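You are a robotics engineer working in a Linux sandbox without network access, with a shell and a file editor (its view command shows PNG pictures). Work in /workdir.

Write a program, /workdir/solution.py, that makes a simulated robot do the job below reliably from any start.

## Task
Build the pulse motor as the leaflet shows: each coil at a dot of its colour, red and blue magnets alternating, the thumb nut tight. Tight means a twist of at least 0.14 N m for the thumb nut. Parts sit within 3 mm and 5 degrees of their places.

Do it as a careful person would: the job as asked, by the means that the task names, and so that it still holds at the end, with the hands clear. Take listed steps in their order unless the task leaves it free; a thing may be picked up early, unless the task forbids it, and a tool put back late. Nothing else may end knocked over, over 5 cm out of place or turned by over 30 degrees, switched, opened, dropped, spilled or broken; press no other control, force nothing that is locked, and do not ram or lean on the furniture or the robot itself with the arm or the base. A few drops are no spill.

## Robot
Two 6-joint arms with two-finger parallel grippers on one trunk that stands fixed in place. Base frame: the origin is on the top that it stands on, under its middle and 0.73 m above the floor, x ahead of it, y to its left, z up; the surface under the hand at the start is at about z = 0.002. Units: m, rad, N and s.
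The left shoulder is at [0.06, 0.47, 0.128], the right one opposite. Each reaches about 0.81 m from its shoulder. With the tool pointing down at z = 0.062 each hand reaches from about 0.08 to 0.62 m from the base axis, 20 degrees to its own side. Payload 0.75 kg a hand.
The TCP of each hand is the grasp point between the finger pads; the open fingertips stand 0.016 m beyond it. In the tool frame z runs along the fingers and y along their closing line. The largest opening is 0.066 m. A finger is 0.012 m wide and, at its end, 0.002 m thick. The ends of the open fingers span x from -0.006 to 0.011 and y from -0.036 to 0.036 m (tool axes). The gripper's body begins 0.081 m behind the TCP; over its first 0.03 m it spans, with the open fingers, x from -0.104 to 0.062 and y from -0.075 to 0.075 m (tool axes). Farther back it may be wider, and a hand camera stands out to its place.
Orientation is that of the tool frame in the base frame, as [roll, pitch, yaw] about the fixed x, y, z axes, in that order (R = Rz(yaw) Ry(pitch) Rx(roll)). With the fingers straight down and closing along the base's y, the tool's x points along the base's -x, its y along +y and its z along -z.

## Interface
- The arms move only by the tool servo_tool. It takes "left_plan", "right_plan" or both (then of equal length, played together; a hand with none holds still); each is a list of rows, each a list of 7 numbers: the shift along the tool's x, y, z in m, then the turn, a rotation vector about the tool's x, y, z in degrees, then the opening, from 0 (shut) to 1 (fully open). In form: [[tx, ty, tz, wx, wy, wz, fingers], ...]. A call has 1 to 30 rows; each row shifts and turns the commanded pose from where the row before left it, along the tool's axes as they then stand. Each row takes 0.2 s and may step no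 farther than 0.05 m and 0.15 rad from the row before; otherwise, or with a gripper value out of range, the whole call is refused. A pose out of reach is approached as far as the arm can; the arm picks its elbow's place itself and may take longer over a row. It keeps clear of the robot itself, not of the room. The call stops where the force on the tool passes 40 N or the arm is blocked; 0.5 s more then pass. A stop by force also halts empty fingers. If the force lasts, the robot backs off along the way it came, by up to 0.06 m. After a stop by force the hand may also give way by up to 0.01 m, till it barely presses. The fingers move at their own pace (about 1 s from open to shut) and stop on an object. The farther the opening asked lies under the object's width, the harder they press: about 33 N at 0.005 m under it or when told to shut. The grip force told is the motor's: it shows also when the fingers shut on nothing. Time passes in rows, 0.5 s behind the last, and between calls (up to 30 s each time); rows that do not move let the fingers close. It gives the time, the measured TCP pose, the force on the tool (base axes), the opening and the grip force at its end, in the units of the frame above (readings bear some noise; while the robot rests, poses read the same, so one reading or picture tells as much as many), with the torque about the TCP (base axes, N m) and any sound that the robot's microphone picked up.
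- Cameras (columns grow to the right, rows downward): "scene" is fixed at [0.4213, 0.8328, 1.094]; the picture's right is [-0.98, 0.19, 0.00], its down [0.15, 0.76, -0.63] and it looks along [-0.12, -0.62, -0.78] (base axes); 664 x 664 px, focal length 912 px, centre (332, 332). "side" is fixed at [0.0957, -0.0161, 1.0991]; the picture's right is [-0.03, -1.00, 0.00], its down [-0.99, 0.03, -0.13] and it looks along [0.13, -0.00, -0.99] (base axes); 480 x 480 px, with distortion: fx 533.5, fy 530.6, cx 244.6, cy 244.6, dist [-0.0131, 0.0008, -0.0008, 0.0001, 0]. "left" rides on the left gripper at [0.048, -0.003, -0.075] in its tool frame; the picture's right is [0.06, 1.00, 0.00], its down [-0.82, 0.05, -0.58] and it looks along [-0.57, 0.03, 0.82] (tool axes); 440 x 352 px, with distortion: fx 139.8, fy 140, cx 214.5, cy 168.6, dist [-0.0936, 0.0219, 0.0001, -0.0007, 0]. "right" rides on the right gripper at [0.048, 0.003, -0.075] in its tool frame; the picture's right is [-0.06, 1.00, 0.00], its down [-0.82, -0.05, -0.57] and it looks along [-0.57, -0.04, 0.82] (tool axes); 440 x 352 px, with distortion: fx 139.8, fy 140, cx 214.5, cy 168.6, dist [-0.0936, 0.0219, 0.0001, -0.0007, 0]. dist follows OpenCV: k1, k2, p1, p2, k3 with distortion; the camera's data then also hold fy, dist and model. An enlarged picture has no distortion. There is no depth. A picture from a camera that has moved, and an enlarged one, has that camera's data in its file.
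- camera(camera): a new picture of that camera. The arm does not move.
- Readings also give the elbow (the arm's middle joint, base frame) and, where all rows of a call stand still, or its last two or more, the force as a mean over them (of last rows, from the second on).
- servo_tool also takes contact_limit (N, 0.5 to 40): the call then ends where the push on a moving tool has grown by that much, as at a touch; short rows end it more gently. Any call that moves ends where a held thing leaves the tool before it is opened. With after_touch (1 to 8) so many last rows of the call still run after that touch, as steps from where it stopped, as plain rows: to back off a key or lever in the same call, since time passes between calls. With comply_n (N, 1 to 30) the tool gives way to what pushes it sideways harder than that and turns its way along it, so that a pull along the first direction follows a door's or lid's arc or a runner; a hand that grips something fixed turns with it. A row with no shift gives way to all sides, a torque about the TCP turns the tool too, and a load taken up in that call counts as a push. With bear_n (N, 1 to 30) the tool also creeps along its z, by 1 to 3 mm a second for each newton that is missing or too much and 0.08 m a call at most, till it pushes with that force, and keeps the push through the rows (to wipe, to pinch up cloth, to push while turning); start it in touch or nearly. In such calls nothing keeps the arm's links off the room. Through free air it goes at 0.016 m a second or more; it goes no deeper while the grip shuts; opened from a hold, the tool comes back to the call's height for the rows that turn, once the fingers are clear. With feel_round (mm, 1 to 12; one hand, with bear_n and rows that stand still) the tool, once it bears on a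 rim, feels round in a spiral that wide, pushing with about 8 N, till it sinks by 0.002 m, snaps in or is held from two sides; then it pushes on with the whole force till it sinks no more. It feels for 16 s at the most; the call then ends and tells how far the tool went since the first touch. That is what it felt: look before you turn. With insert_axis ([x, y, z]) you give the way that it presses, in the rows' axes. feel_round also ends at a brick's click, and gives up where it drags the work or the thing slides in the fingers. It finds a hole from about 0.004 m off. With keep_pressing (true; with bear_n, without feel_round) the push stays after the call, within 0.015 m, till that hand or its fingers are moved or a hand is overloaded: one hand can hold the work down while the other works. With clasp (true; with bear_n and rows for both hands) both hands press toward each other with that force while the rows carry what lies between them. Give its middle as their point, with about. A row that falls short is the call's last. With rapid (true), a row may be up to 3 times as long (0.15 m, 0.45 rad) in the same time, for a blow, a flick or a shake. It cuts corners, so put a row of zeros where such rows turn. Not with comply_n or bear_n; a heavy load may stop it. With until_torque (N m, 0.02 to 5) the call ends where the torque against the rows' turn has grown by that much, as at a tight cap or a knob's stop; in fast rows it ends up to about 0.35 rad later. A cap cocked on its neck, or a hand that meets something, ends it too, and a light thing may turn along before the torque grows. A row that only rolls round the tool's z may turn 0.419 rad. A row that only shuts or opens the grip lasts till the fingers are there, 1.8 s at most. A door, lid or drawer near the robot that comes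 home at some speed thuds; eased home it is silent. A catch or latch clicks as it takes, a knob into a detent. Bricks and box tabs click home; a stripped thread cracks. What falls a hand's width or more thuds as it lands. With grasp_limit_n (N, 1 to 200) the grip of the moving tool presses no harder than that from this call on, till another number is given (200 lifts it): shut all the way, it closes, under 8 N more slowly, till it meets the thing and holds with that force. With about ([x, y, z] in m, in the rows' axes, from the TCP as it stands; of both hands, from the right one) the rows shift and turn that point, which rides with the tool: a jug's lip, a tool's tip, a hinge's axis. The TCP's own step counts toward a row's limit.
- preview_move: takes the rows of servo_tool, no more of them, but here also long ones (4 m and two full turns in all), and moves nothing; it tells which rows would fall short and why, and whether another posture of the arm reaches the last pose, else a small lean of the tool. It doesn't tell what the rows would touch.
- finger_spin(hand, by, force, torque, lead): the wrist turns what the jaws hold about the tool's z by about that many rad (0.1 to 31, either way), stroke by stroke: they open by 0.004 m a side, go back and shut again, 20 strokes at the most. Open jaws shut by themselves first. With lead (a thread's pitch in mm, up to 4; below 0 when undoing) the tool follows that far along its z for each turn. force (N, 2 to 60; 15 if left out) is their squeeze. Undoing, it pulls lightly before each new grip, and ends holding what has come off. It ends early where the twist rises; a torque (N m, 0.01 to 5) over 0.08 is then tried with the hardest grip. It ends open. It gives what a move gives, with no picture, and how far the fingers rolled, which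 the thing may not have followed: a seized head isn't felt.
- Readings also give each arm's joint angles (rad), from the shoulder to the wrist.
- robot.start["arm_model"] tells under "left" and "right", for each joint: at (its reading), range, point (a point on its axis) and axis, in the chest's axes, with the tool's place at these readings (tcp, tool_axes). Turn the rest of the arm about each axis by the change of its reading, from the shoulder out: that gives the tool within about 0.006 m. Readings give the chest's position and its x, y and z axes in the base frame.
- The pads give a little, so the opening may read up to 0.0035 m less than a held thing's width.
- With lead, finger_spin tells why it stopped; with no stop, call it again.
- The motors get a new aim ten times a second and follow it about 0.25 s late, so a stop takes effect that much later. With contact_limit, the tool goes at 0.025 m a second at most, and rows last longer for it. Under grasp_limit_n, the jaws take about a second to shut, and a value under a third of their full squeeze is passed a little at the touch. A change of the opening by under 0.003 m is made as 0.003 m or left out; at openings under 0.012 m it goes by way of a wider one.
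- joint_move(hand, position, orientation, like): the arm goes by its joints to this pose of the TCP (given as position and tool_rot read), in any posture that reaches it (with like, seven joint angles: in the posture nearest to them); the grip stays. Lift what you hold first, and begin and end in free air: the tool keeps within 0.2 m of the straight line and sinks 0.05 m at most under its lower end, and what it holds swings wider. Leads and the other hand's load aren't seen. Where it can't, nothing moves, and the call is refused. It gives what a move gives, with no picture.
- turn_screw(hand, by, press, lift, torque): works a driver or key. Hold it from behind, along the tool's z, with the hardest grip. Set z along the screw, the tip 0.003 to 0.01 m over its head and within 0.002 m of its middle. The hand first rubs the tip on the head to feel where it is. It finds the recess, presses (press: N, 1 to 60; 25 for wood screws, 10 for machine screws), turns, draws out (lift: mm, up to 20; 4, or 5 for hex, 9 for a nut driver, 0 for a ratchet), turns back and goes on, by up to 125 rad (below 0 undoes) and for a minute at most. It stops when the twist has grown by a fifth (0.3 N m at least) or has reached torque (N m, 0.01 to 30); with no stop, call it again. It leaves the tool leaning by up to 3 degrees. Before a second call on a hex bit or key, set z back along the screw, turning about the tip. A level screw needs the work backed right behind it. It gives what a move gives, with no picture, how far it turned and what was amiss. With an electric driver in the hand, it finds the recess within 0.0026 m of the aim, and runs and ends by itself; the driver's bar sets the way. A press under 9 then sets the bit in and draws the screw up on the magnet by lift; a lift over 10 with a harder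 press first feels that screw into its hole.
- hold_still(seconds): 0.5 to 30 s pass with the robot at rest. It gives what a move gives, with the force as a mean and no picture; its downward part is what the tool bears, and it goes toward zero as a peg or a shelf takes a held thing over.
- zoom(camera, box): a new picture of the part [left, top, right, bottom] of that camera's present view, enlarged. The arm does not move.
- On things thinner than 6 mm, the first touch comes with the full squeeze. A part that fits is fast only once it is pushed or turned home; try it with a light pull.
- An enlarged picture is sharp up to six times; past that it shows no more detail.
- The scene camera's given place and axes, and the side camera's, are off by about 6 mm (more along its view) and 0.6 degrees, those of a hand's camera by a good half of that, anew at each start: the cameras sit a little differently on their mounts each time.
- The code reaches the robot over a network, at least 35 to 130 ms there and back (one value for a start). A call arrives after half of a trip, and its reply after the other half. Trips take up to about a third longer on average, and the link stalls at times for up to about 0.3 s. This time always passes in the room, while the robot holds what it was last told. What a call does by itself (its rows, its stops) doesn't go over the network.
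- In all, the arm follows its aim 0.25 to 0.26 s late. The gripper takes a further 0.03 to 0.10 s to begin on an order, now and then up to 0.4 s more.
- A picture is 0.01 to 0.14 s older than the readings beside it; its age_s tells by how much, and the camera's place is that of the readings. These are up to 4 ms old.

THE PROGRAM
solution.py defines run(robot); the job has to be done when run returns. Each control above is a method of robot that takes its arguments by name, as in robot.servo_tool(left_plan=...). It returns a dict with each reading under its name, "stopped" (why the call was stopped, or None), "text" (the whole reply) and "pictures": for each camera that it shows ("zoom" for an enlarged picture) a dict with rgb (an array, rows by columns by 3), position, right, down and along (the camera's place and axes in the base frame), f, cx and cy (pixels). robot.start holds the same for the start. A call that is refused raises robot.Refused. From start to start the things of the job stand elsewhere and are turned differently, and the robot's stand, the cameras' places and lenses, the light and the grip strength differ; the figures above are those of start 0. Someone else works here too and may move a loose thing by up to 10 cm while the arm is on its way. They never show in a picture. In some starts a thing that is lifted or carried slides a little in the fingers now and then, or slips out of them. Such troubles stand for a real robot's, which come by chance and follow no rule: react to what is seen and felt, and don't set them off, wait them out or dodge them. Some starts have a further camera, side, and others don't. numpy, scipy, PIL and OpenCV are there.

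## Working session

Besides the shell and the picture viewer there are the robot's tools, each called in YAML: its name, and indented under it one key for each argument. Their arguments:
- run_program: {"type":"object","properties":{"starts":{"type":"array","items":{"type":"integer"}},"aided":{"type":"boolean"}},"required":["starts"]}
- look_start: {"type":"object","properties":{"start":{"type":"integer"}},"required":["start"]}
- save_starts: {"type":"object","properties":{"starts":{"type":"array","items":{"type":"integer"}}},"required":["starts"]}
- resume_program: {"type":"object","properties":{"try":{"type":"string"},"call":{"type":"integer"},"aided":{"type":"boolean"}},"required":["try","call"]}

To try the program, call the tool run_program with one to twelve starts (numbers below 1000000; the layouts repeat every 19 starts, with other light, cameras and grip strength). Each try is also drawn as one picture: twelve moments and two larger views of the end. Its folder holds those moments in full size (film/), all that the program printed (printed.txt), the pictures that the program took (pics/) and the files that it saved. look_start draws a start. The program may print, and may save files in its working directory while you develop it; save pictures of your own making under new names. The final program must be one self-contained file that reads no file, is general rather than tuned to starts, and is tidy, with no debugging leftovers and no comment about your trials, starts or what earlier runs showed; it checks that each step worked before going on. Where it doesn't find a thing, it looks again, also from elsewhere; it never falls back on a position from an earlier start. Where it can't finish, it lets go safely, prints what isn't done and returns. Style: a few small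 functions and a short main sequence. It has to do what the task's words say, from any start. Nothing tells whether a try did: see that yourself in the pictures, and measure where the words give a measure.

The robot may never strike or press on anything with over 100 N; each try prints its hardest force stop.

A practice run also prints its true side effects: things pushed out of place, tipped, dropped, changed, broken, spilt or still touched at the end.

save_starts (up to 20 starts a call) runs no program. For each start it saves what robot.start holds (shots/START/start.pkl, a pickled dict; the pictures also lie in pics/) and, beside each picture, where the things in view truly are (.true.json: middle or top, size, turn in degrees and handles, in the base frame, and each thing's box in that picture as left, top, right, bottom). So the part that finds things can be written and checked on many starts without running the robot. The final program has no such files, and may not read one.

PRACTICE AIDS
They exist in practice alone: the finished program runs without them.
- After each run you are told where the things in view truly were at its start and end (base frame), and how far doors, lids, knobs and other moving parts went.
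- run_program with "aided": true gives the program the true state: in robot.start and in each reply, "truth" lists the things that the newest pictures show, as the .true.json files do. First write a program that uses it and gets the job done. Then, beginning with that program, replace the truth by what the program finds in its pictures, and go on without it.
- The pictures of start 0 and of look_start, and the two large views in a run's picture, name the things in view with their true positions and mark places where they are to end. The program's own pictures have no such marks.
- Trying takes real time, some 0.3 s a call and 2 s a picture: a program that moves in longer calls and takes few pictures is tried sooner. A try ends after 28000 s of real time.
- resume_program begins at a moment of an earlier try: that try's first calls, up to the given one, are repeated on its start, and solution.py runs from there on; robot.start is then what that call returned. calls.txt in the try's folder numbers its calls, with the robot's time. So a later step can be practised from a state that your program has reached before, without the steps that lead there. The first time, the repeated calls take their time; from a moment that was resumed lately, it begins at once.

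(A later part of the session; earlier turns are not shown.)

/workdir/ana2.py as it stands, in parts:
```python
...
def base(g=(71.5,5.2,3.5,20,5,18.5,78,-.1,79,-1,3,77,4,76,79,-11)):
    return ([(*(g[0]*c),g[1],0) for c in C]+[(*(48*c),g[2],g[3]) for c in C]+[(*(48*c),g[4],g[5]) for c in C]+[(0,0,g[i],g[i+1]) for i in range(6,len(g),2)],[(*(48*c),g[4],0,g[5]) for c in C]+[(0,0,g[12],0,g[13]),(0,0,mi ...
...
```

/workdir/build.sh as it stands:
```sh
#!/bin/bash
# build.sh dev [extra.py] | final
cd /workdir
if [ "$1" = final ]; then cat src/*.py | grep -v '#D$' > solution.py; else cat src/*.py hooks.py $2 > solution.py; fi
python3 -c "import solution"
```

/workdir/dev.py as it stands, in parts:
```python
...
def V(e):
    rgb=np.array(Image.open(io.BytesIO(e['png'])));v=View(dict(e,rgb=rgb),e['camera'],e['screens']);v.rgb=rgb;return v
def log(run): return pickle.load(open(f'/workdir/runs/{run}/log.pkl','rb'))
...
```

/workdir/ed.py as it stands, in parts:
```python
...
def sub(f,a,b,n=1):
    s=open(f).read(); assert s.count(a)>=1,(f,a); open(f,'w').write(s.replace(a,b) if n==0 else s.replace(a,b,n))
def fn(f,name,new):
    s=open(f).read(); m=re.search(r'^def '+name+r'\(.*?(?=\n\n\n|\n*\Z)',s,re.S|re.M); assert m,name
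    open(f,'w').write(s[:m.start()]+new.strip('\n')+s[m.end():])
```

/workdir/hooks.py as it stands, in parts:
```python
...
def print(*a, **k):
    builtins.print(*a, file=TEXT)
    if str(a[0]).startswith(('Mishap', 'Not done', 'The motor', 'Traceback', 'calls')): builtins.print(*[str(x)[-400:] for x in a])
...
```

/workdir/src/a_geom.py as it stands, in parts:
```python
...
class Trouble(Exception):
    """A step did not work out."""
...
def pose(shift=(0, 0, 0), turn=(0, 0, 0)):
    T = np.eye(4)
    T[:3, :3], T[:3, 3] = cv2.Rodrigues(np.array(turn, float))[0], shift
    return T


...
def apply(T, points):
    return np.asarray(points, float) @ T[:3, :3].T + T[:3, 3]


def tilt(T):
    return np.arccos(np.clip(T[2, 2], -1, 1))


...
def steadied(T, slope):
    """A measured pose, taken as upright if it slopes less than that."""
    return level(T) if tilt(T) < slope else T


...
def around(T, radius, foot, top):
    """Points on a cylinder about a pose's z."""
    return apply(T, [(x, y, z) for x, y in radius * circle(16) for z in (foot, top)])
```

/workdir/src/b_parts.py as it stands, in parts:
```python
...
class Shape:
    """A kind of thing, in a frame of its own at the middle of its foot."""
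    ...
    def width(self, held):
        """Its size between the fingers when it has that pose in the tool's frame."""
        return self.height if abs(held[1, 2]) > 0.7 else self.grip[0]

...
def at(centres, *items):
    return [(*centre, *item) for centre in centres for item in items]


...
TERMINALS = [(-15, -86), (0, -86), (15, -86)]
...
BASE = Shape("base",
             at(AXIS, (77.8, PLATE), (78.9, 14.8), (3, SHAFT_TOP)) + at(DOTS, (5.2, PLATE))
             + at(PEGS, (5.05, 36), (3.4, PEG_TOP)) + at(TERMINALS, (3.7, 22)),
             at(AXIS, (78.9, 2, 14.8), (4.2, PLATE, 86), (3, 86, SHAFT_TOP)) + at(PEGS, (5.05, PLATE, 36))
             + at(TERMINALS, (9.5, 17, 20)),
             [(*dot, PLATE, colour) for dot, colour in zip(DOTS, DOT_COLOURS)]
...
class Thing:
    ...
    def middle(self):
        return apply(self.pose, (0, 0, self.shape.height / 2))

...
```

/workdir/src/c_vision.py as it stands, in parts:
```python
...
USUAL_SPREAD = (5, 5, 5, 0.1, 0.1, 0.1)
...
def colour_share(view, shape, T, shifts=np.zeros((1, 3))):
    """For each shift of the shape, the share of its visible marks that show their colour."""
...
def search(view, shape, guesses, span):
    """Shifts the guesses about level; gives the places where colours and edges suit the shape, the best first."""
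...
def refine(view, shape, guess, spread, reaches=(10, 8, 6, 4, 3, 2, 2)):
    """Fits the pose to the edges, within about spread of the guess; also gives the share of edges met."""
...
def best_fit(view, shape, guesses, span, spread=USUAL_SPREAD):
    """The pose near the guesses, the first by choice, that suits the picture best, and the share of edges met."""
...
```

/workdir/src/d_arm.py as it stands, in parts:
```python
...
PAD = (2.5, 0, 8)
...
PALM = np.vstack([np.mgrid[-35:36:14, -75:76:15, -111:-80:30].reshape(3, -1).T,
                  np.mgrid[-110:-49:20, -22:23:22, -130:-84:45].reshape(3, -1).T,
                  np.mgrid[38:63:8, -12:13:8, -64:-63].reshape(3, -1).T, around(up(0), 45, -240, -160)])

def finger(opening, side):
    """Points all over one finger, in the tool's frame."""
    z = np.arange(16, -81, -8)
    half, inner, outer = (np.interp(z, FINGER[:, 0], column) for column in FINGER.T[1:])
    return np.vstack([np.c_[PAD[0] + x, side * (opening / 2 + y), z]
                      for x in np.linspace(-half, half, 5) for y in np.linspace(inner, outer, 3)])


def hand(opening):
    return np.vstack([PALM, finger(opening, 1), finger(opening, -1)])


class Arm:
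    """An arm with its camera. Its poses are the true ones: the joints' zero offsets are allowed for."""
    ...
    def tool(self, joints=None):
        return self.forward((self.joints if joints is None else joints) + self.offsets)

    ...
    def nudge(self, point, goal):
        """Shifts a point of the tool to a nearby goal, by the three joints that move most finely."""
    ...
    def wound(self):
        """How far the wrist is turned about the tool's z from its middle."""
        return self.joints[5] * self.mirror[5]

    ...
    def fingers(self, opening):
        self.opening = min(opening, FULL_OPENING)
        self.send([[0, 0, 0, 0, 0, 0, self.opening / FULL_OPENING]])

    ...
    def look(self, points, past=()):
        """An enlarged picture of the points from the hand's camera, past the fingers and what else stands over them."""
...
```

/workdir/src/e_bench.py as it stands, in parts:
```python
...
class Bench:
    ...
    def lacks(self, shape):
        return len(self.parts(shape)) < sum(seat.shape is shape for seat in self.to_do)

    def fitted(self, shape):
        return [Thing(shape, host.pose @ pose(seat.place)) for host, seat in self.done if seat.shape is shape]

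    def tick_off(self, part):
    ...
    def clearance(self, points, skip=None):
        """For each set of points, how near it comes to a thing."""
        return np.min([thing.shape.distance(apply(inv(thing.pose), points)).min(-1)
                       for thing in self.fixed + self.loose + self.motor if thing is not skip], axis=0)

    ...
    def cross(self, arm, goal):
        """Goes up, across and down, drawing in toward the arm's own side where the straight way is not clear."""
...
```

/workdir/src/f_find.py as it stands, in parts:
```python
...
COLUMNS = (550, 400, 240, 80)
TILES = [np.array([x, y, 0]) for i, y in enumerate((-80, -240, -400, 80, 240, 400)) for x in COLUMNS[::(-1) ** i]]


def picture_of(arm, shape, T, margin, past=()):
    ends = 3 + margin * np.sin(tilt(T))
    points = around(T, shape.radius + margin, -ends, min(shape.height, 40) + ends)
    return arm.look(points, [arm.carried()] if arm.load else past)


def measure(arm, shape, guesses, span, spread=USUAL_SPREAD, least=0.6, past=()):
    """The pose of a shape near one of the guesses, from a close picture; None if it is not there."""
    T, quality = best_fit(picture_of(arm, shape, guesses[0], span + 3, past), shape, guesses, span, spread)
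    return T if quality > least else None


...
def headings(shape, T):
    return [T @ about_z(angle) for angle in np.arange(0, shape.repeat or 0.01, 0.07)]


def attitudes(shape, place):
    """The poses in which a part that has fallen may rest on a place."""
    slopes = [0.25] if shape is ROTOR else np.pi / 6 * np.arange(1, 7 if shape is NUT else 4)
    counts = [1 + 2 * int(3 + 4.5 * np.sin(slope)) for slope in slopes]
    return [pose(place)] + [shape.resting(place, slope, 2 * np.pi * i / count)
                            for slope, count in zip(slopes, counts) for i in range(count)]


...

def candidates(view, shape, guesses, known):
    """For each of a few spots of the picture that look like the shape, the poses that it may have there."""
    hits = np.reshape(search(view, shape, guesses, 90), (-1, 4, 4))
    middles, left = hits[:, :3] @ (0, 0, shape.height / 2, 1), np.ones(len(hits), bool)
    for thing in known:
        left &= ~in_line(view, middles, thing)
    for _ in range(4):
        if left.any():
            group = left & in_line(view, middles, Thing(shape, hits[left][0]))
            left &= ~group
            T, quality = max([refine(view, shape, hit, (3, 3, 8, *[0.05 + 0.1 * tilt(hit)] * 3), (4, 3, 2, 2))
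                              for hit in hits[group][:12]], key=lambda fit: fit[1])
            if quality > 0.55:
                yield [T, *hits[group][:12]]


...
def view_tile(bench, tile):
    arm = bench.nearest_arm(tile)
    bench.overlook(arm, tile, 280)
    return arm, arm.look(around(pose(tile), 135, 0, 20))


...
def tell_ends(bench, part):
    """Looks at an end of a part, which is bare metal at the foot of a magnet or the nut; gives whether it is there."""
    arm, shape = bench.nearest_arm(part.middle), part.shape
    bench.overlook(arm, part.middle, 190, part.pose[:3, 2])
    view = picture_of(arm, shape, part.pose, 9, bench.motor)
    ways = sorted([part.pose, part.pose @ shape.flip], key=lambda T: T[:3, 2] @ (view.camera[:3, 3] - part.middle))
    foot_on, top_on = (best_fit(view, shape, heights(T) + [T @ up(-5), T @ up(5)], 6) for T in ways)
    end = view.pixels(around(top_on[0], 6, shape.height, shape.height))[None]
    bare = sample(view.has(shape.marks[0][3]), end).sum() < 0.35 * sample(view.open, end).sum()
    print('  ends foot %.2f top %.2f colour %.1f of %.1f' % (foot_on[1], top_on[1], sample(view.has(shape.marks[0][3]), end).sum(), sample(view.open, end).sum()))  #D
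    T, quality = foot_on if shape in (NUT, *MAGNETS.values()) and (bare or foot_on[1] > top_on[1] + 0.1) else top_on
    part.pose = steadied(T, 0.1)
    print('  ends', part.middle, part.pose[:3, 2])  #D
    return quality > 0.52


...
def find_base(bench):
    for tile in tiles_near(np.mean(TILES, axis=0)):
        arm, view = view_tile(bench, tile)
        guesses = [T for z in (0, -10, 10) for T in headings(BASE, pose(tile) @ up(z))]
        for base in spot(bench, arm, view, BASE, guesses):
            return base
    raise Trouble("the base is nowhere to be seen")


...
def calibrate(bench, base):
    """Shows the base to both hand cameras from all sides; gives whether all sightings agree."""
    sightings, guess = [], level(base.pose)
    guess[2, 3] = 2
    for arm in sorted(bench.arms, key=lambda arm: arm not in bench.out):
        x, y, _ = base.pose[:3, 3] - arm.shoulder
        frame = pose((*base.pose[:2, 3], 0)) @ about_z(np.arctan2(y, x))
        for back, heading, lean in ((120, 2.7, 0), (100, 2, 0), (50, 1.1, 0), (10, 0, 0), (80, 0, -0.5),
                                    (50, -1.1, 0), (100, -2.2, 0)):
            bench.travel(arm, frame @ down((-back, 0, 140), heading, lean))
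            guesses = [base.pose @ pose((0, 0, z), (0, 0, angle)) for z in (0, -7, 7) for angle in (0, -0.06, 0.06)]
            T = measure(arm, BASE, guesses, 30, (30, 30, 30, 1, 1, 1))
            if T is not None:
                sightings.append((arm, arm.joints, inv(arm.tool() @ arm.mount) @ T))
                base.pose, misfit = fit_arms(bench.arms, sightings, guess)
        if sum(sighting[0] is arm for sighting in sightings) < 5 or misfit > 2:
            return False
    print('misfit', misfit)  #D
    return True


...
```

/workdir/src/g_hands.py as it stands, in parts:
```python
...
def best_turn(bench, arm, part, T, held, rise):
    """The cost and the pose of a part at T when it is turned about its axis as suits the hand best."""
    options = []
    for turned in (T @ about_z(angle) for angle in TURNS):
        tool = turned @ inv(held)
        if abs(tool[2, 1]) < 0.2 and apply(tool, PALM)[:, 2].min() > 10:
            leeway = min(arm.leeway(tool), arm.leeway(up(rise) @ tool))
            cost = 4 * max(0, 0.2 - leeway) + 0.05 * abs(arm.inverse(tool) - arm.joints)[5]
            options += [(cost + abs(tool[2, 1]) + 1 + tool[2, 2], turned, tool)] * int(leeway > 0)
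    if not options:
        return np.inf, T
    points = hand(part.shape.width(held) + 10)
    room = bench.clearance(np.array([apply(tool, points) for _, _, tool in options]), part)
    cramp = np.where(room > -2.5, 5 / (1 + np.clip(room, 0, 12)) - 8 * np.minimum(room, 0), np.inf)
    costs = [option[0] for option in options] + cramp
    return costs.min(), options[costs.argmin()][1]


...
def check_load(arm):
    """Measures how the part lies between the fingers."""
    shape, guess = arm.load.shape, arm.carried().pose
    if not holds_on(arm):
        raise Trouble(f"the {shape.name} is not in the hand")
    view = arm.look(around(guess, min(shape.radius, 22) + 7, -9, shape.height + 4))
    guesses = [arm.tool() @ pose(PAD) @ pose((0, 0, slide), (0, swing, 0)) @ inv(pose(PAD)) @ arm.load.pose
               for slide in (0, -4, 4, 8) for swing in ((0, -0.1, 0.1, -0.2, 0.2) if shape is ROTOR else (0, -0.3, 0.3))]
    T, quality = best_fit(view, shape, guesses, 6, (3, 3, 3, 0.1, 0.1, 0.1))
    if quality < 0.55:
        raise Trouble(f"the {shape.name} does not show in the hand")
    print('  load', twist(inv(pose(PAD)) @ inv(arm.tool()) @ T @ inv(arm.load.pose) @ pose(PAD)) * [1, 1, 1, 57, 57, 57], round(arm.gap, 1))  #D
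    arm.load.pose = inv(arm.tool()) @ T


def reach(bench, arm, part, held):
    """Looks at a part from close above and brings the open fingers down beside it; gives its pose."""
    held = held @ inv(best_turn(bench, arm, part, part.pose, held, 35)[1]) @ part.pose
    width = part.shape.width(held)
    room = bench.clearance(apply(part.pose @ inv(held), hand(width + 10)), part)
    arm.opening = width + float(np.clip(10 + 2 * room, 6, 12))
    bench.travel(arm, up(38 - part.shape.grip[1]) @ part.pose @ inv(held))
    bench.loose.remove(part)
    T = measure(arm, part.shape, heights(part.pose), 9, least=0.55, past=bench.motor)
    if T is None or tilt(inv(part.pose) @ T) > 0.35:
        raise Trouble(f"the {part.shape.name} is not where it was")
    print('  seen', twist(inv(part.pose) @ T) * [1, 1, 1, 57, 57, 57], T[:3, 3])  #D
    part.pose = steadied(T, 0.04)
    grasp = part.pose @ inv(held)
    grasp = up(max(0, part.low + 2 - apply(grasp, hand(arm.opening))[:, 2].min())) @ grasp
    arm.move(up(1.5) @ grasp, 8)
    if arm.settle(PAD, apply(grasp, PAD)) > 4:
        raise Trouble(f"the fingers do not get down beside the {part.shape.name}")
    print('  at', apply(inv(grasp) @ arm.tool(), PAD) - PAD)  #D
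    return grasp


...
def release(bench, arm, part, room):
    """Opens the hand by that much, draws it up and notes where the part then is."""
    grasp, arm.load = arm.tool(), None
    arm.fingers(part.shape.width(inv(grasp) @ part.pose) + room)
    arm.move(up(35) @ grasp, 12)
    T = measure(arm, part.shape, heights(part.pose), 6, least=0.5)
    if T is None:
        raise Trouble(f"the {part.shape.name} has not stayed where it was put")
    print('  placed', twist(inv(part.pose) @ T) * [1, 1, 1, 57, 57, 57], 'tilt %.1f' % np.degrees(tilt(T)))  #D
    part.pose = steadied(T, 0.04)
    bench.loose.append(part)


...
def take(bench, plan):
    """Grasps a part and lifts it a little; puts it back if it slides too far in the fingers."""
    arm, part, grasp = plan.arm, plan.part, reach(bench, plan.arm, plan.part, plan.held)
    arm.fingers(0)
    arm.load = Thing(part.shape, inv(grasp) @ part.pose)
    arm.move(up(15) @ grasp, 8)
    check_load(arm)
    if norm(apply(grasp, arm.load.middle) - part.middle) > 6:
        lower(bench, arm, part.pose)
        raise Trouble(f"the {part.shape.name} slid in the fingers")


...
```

```bash
cd /workdir && cat > x.py <<'E'
from ed import *
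C,D,E,F,G='src/c_vision.py','src/d_arm.py','src/e_bench.py','src/f_find.py','src/g_hands.py'
fn(F,'in_line','''
def in_line(view, places, others):
    """Which of the places show at the same spot of the picture as one of the others."""
    rays = np.reshape(others, (-1, 3)) - view.camera[:3, 3]
    return (norm(np.cross(places[..., None, :] - view.camera[:3, 3], rays), axis=-1) < 12 * norm(rays, axis=1)).any(-1)
''')
fn(F,'candidates','''
def candidates(view, shape, guesses, known):
    """For each of a few new spots of the picture that look like the shape, the poses that it may have there."""
    hits = np.reshape(search(view, shape, guesses, 90), (-1, 4, 4))
    middles = hits[:, :3] @ (0, 0, shape.height / 2, 1)
    left = ~in_line(view, middles, known)
    for _ in range(4):
        if left.any():
            group = left & in_line(view, middles, middles[left][0])
            left &= ~group
            T, quality = max([refine(view, shape, hit, (3, 3, 8, *[0.05 + 0.1 * tilt(hit)] * 3), (4, 3, 2, 2))
                              for hit in hits[group][:12]], key=lambda fit: fit[1])
            if quality > 0.5:
                yield [T, *hits[group][:12]]
''')
fn(F,'spot','''
def spot(bench, arm, view, shape, guesses):
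    """The new things of a shape in the picture of a tile, each with how clear it is at a closer look."""
    finds = []
    for poses in candidates(view, shape, guesses, bench.known(shape)):
        close = picture_of(arm, shape, poses[0], 7, bench.motor if shape.grip else ())
        T, quality = best_fit(close, shape, poses, 4)
        if quality > DOUBTFUL and colour_share(close, shape, T)[0] > 0.3:
            finds.append(Find(shape, T if shape.repeat else steadied(T, 0.2), quality, view))
    return finds
''')
fn(F,'survey','''
def floors(bench, place, fallen):
    """The heights at which a part may rest at a place."""
    return (1, 18, 44, 70, 88) if fallen and norm(place[:2] - bench.motor[0].pose[:2, 3]) < 110 else (1,)


def admit(bench, finds, least, fallen):
    """Notes the finds that are clearer than that as loose parts, the clearest first; gives the other finds."""
    for find in sorted(finds, key=lambda find: -find.quality):
        rests = -10 < find.low < max(floors(bench, find.middle, fallen)) + 13 and bench.clearance(find.middle[None]) > -8
        wanted = bench.lacks(find.shape) and not in_line(find.view, find.middle, bench.known(find.shape))
        print('  found', find.shape.name, find.middle, 'q %.2f' % find.quality, 'tilt %.0f' % np.degrees(tilt(find.pose)), 'low %.1f' % find.low, 'room %.1f' % bench.clearance(find.middle[None]), rests, wanted) if find.quality > least else None  #D
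        if find.quality > least and rests and wanted and (not fallen or tell_ends(bench, find)):
            bench.loose.append(Thing(find.shape, find.pose))
    return [find for find in finds if find.quality <= least]


def survey(bench, shapes, tiles, fallen=False):
    """Looks over tile after tile till none of these shapes is lacking; doubtful finds count only at the end."""
    finds = []
    for tile in tiles:
        lacking = [shape for shape in dict.fromkeys(shapes) if bench.lacks(shape)]
        if lacking and bench.clearance(around(pose(tile), 90, 0, 0)[:, None]).max() > 0:
            arm, view = view_tile(bench, tile)
            places = [tile + (0, 0, z) for z in floors(bench, tile, fallen)]
            for shape in lacking:
                poses = [T for place in places for T in (attitudes(shape, place) if fallen else [pose(place)])]
                finds += spot(bench, arm, view, shape, [guess for T in poses for guess in headings(shape, T)])
                finds = admit(bench, finds, CLEAR, fallen)
    admit(bench, finds, DOUBTFUL, fallen)
''')
sub(F,'''        for base in spot(bench, arm, view, BASE, guesses):
            return base
''','''        for find in spot(bench, arm, view, BASE, guesses):
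            return Thing(BASE, find.pose)
''')
sub(F,'''for x in COLUMNS[::(-1) ** i]]
''','''for x in COLUMNS[::(-1) ** i]]
CLEAR, DOUBTFUL = 0.72, 0.55  # shares of a shape's edges that show in a picture


@dataclass(eq=False)
class Find(Thing):
    quality: float
    view: View
''')
sub(F,'least=0.6, past=()','least=0.5, past=()')
sub(F,"(30, 30, 30, 1, 1, 1))","(30, 30, 30, 1, 1, 1), least=0.6)")
sub(F,'return quality > 0.52','return quality > 0.5')
sub(G,'9, least=0.55, past','9, past'); sub(G,'6, least=0.5)','6)'); sub(G,'if quality < 0.55:','if quality < 0.5:')
sub(E,'''    def fitted(self, shape):
        return [Thing(shape, host.pose @ pose(seat.place)) for host, seat in self.done if seat.shape is shape]
''','''    def known(self, shape):
        """The places of known things that could be taken for a lost part of that shape."""
        fitted = [Thing(shape, host.pose @ pose(seat.place)) for host, seat in self.done if seat.shape is shape]
        terminals = [place for base in self.motor[:1] for place in apply(base.pose, at(TERMINALS, (15,)))]
        return [thing.middle for thing in self.loose + fitted] + terminals
''')
sub(D,'''def finger(opening, side):
    """Points all over one finger, in the tool's frame."""''','''def finger(opening, side, sweep=0):
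    """Points all over one finger, and what it sweeps as it shuts that far, in the tool's frame."""''')
sub(D,'np.linspace(inner, outer, 3)','np.linspace(inner - sweep, outer, 3)')
sub(D,'''def hand(opening):
    return np.vstack([PALM, finger(opening, 1), finger(opening, -1)])''','''def hand(opening, sweep=0):
    return np.vstack([PALM, finger(opening, 1, sweep), finger(opening, -1, sweep)])''')
sub(G,'points = hand(part.shape.width(held) + 10)','points = hand(part.shape.width(held) + 10, sweep=3)')
sub(G,'''    arm.fingers(0)
    arm.load = Thing''','''    arm.fingers(0)
    if arm.gap > part.shape.width(plan.held) + 1.5:
        arm.fingers(arm.gap + 6)
        raise Trouble(f"the fingers have caught something besides the {part.shape.name}")
    arm.load = Thing''')
E
python3 x.py; cat > x.py <<'E'
from dev import *
import collections
R=collections.defaultdict(list)
for run in ('020_start22','020_start20','020_start28','014_start9','016_start3'):
    for i,e in enumerate(log(run)):
        for d,g,T,q in e['fits']:
            if d['name'] in('base','rotor','leaflet'):
                v=V(e);n=refine(v,Shape(**d),T,USUAL_SPREAD,(2,))[1]; R[d['name']].append((q,n))
for k,v in R.items():
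    v=np.array(sorted(v));print(k,len(v),np.median(v,0),np.percentile(v[:,1]-v[:,0],[0,5,50,95,100]));print(v[:14].T)
E
python3 x.py
```

```text
base 171 [0.85 0.84] [-0.08 -0.05 -0.    0.03  0.06]
[[0.53 0.59 0.6  0.61 0.62 0.63 0.63 0.64 0.69 0.73 0.74 0.76 0.77 0.78]
 [0.57 0.62 0.66 0.61 0.64 0.67 0.55 0.61 0.72 0.71 0.71 0.68 0.78 0.77]]
leaflet 9 [0.99 1.  ] [-0.01 -0.    0.    0.06  0.07]
[[0.93 0.93 0.94 0.95 0.99 1.   1.   1.   1.  ]
 [1.   0.99 0.95 0.95 0.99 1.   1.   1.   1.  ]]
rotor 78 [0.87 0.88] [-0.06 -0.02  0.01  0.03  0.05]
[[0.65 0.66 0.73 0.78 0.78 0.79 0.79 0.79 0.79 0.8  0.81 0.81 0.81 0.82]
 [0.66 0.68 0.7  0.79 0.82 0.8  0.78 0.79 0.81 0.8  0.8  0.83 0.84 0.8 ]]
```

```bash
cd /workdir; cat x_nut.py | head -40; grep -rhi -o ".\{60\}\(crack\|strip\).\{60\}" runs/*/log.txt runs/*/printed.txt | head
```

```text
def roll(arm, to, step=0.4, **options):
    if arm.aim is None: arm.reset_aim()
    turn = (to - arm.inverse(arm.aim)[5] - arm.offsets[5]) * arm.mirror[5]
    count = 1 + int(abs(turn) / step)
    arm.aim = arm.aim @ about_z(turn); arm.way[5] = np.sign(turn * arm.mirror[5])
    arm.read(arm.robot.servo_tool(**{arm.side + '_plan': [[0, 0, 0, 0, 0, float(np.degrees(turn) / count), arm.opening / FULL_OPENING]] * count}, **options))
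    if arm.reply['stopped']: arm.aim = None
    return arm.reply['stopped']
def body(robot, bench):
    seat = SEATS[-1]
    arm = fetch(bench, seat)
    sight(bench, arm)
    end = 2.85 * arm.mirror[5]
    def st(tag):
        r = arm.reply
        print(tag, robot.n, 't', r['t'], 'tcp', arm.tool()[:3, 3] - goal[:3, 3], 'tilt %.1f' % (180 - np.degrees(tilt(arm.tool()))), 'q6', arm.joints[5], 'gap', arm.gap, 'F', r[arm.side + '_wrist_force'], 'M', r[arm.side + '_moment'])
    goal = hover(bench, arm, seat.pose(bench), seat.mouth + 14)
    roll(arm, -end); st('back')
    goal = pose(goal[:3, 3]) @ pose(turn=twist(level(arm.tool() @ arm.load.pose))[3:])
    check_load(arm)
    print('load', arm.load.pose[:3, 3])
    grasp = goal @ inv(arm.load.pose)
    arm.move(up(seat.mouth + 3) @ grasp, 3); st('over')
    save_state(bench, robot, 'over')
    sink(arm, goal, 8.6); st('sunk')
    for k in range(10):
        stop = roll(arm, end, until_torque=0.08); st('stroke')
        if stop:
            save_state(bench, robot, 'snug')
            for j in range(8):
                arm.read(robot.servo_tool(**{arm.side + '_plan': [[0, 0, 0, 0, 0, 2, 0]] * 2 + [[0] * 7] * 3})); st('  more')
        arm.fingers(37); arm.load = None; st('open')
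        roll(arm, -end); st('back')
        T = measure(arm, NUT, [up(z) @ goal for z in (8, 6, 4, 2, 0)], 4, least=0.3)
        print('nut', None if T is None else (T[:3, 3] - goal[:3, 3], np.degrees(tilt(T))))
        for t in getattr(robot, 'truth', []):
            if any(w in str(t.get('name')) for w in ('thumb', 'base', 'rotor')): print('    ', {k: v for k, v in t.items() if k not in ('box', 'size')})
        if stop: break
        arm.settle(hold(NUT, 0)[:3, 3], T[:3, 3], 1.2, 1.3); st('settled')
        arm.fingers(0); st('shut')
```

```bash
cd /workdir
cat > x_press.py <<'E'

# ---- stroke experiment (practice only)
_roll = Arm.roll; RNG = np.random.default_rng()
def roll(self, angle, step=0.4, **options):
    if 'until_torque' not in options: return _roll(self, angle, step, **options)
    def state(): return list(np.r_[self.tool()[:3, 3], np.degrees(self.tool()[:2, 2]), self.reply[self.side + '_wrist_force']].round(2))
    def base():
        self.robot.zoom(camera=self.side, box=[100, 60, 340, 250])
        return [[1000 * t['centre'][0], 1000 * t['centre'][1], t['yaw']] for t in self.robot.__dict__.get('truth', []) if t['name'] == 'stator base']
    press = float(RNG.choice([0, 3, 6])); b0, s0, way = base(), state(), list(self.way)
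    if press: self.nudge(PAD, apply(self.tool(), PAD) - (0, 0, press))
    b1, s1, w = base(), state(), self.wound()
    result = _roll(self, angle, step, **options)
    print('STROKE', [[float(x) for x in np.ravel(v)] for v in ([press, step, result, self.wound() - w], b0, b1, base(), s0, s1, state(), way, self.shoulder)])
    return result
Arm.roll = roll
E
./build.sh dev x_press.py
```

```text
(no output)
```

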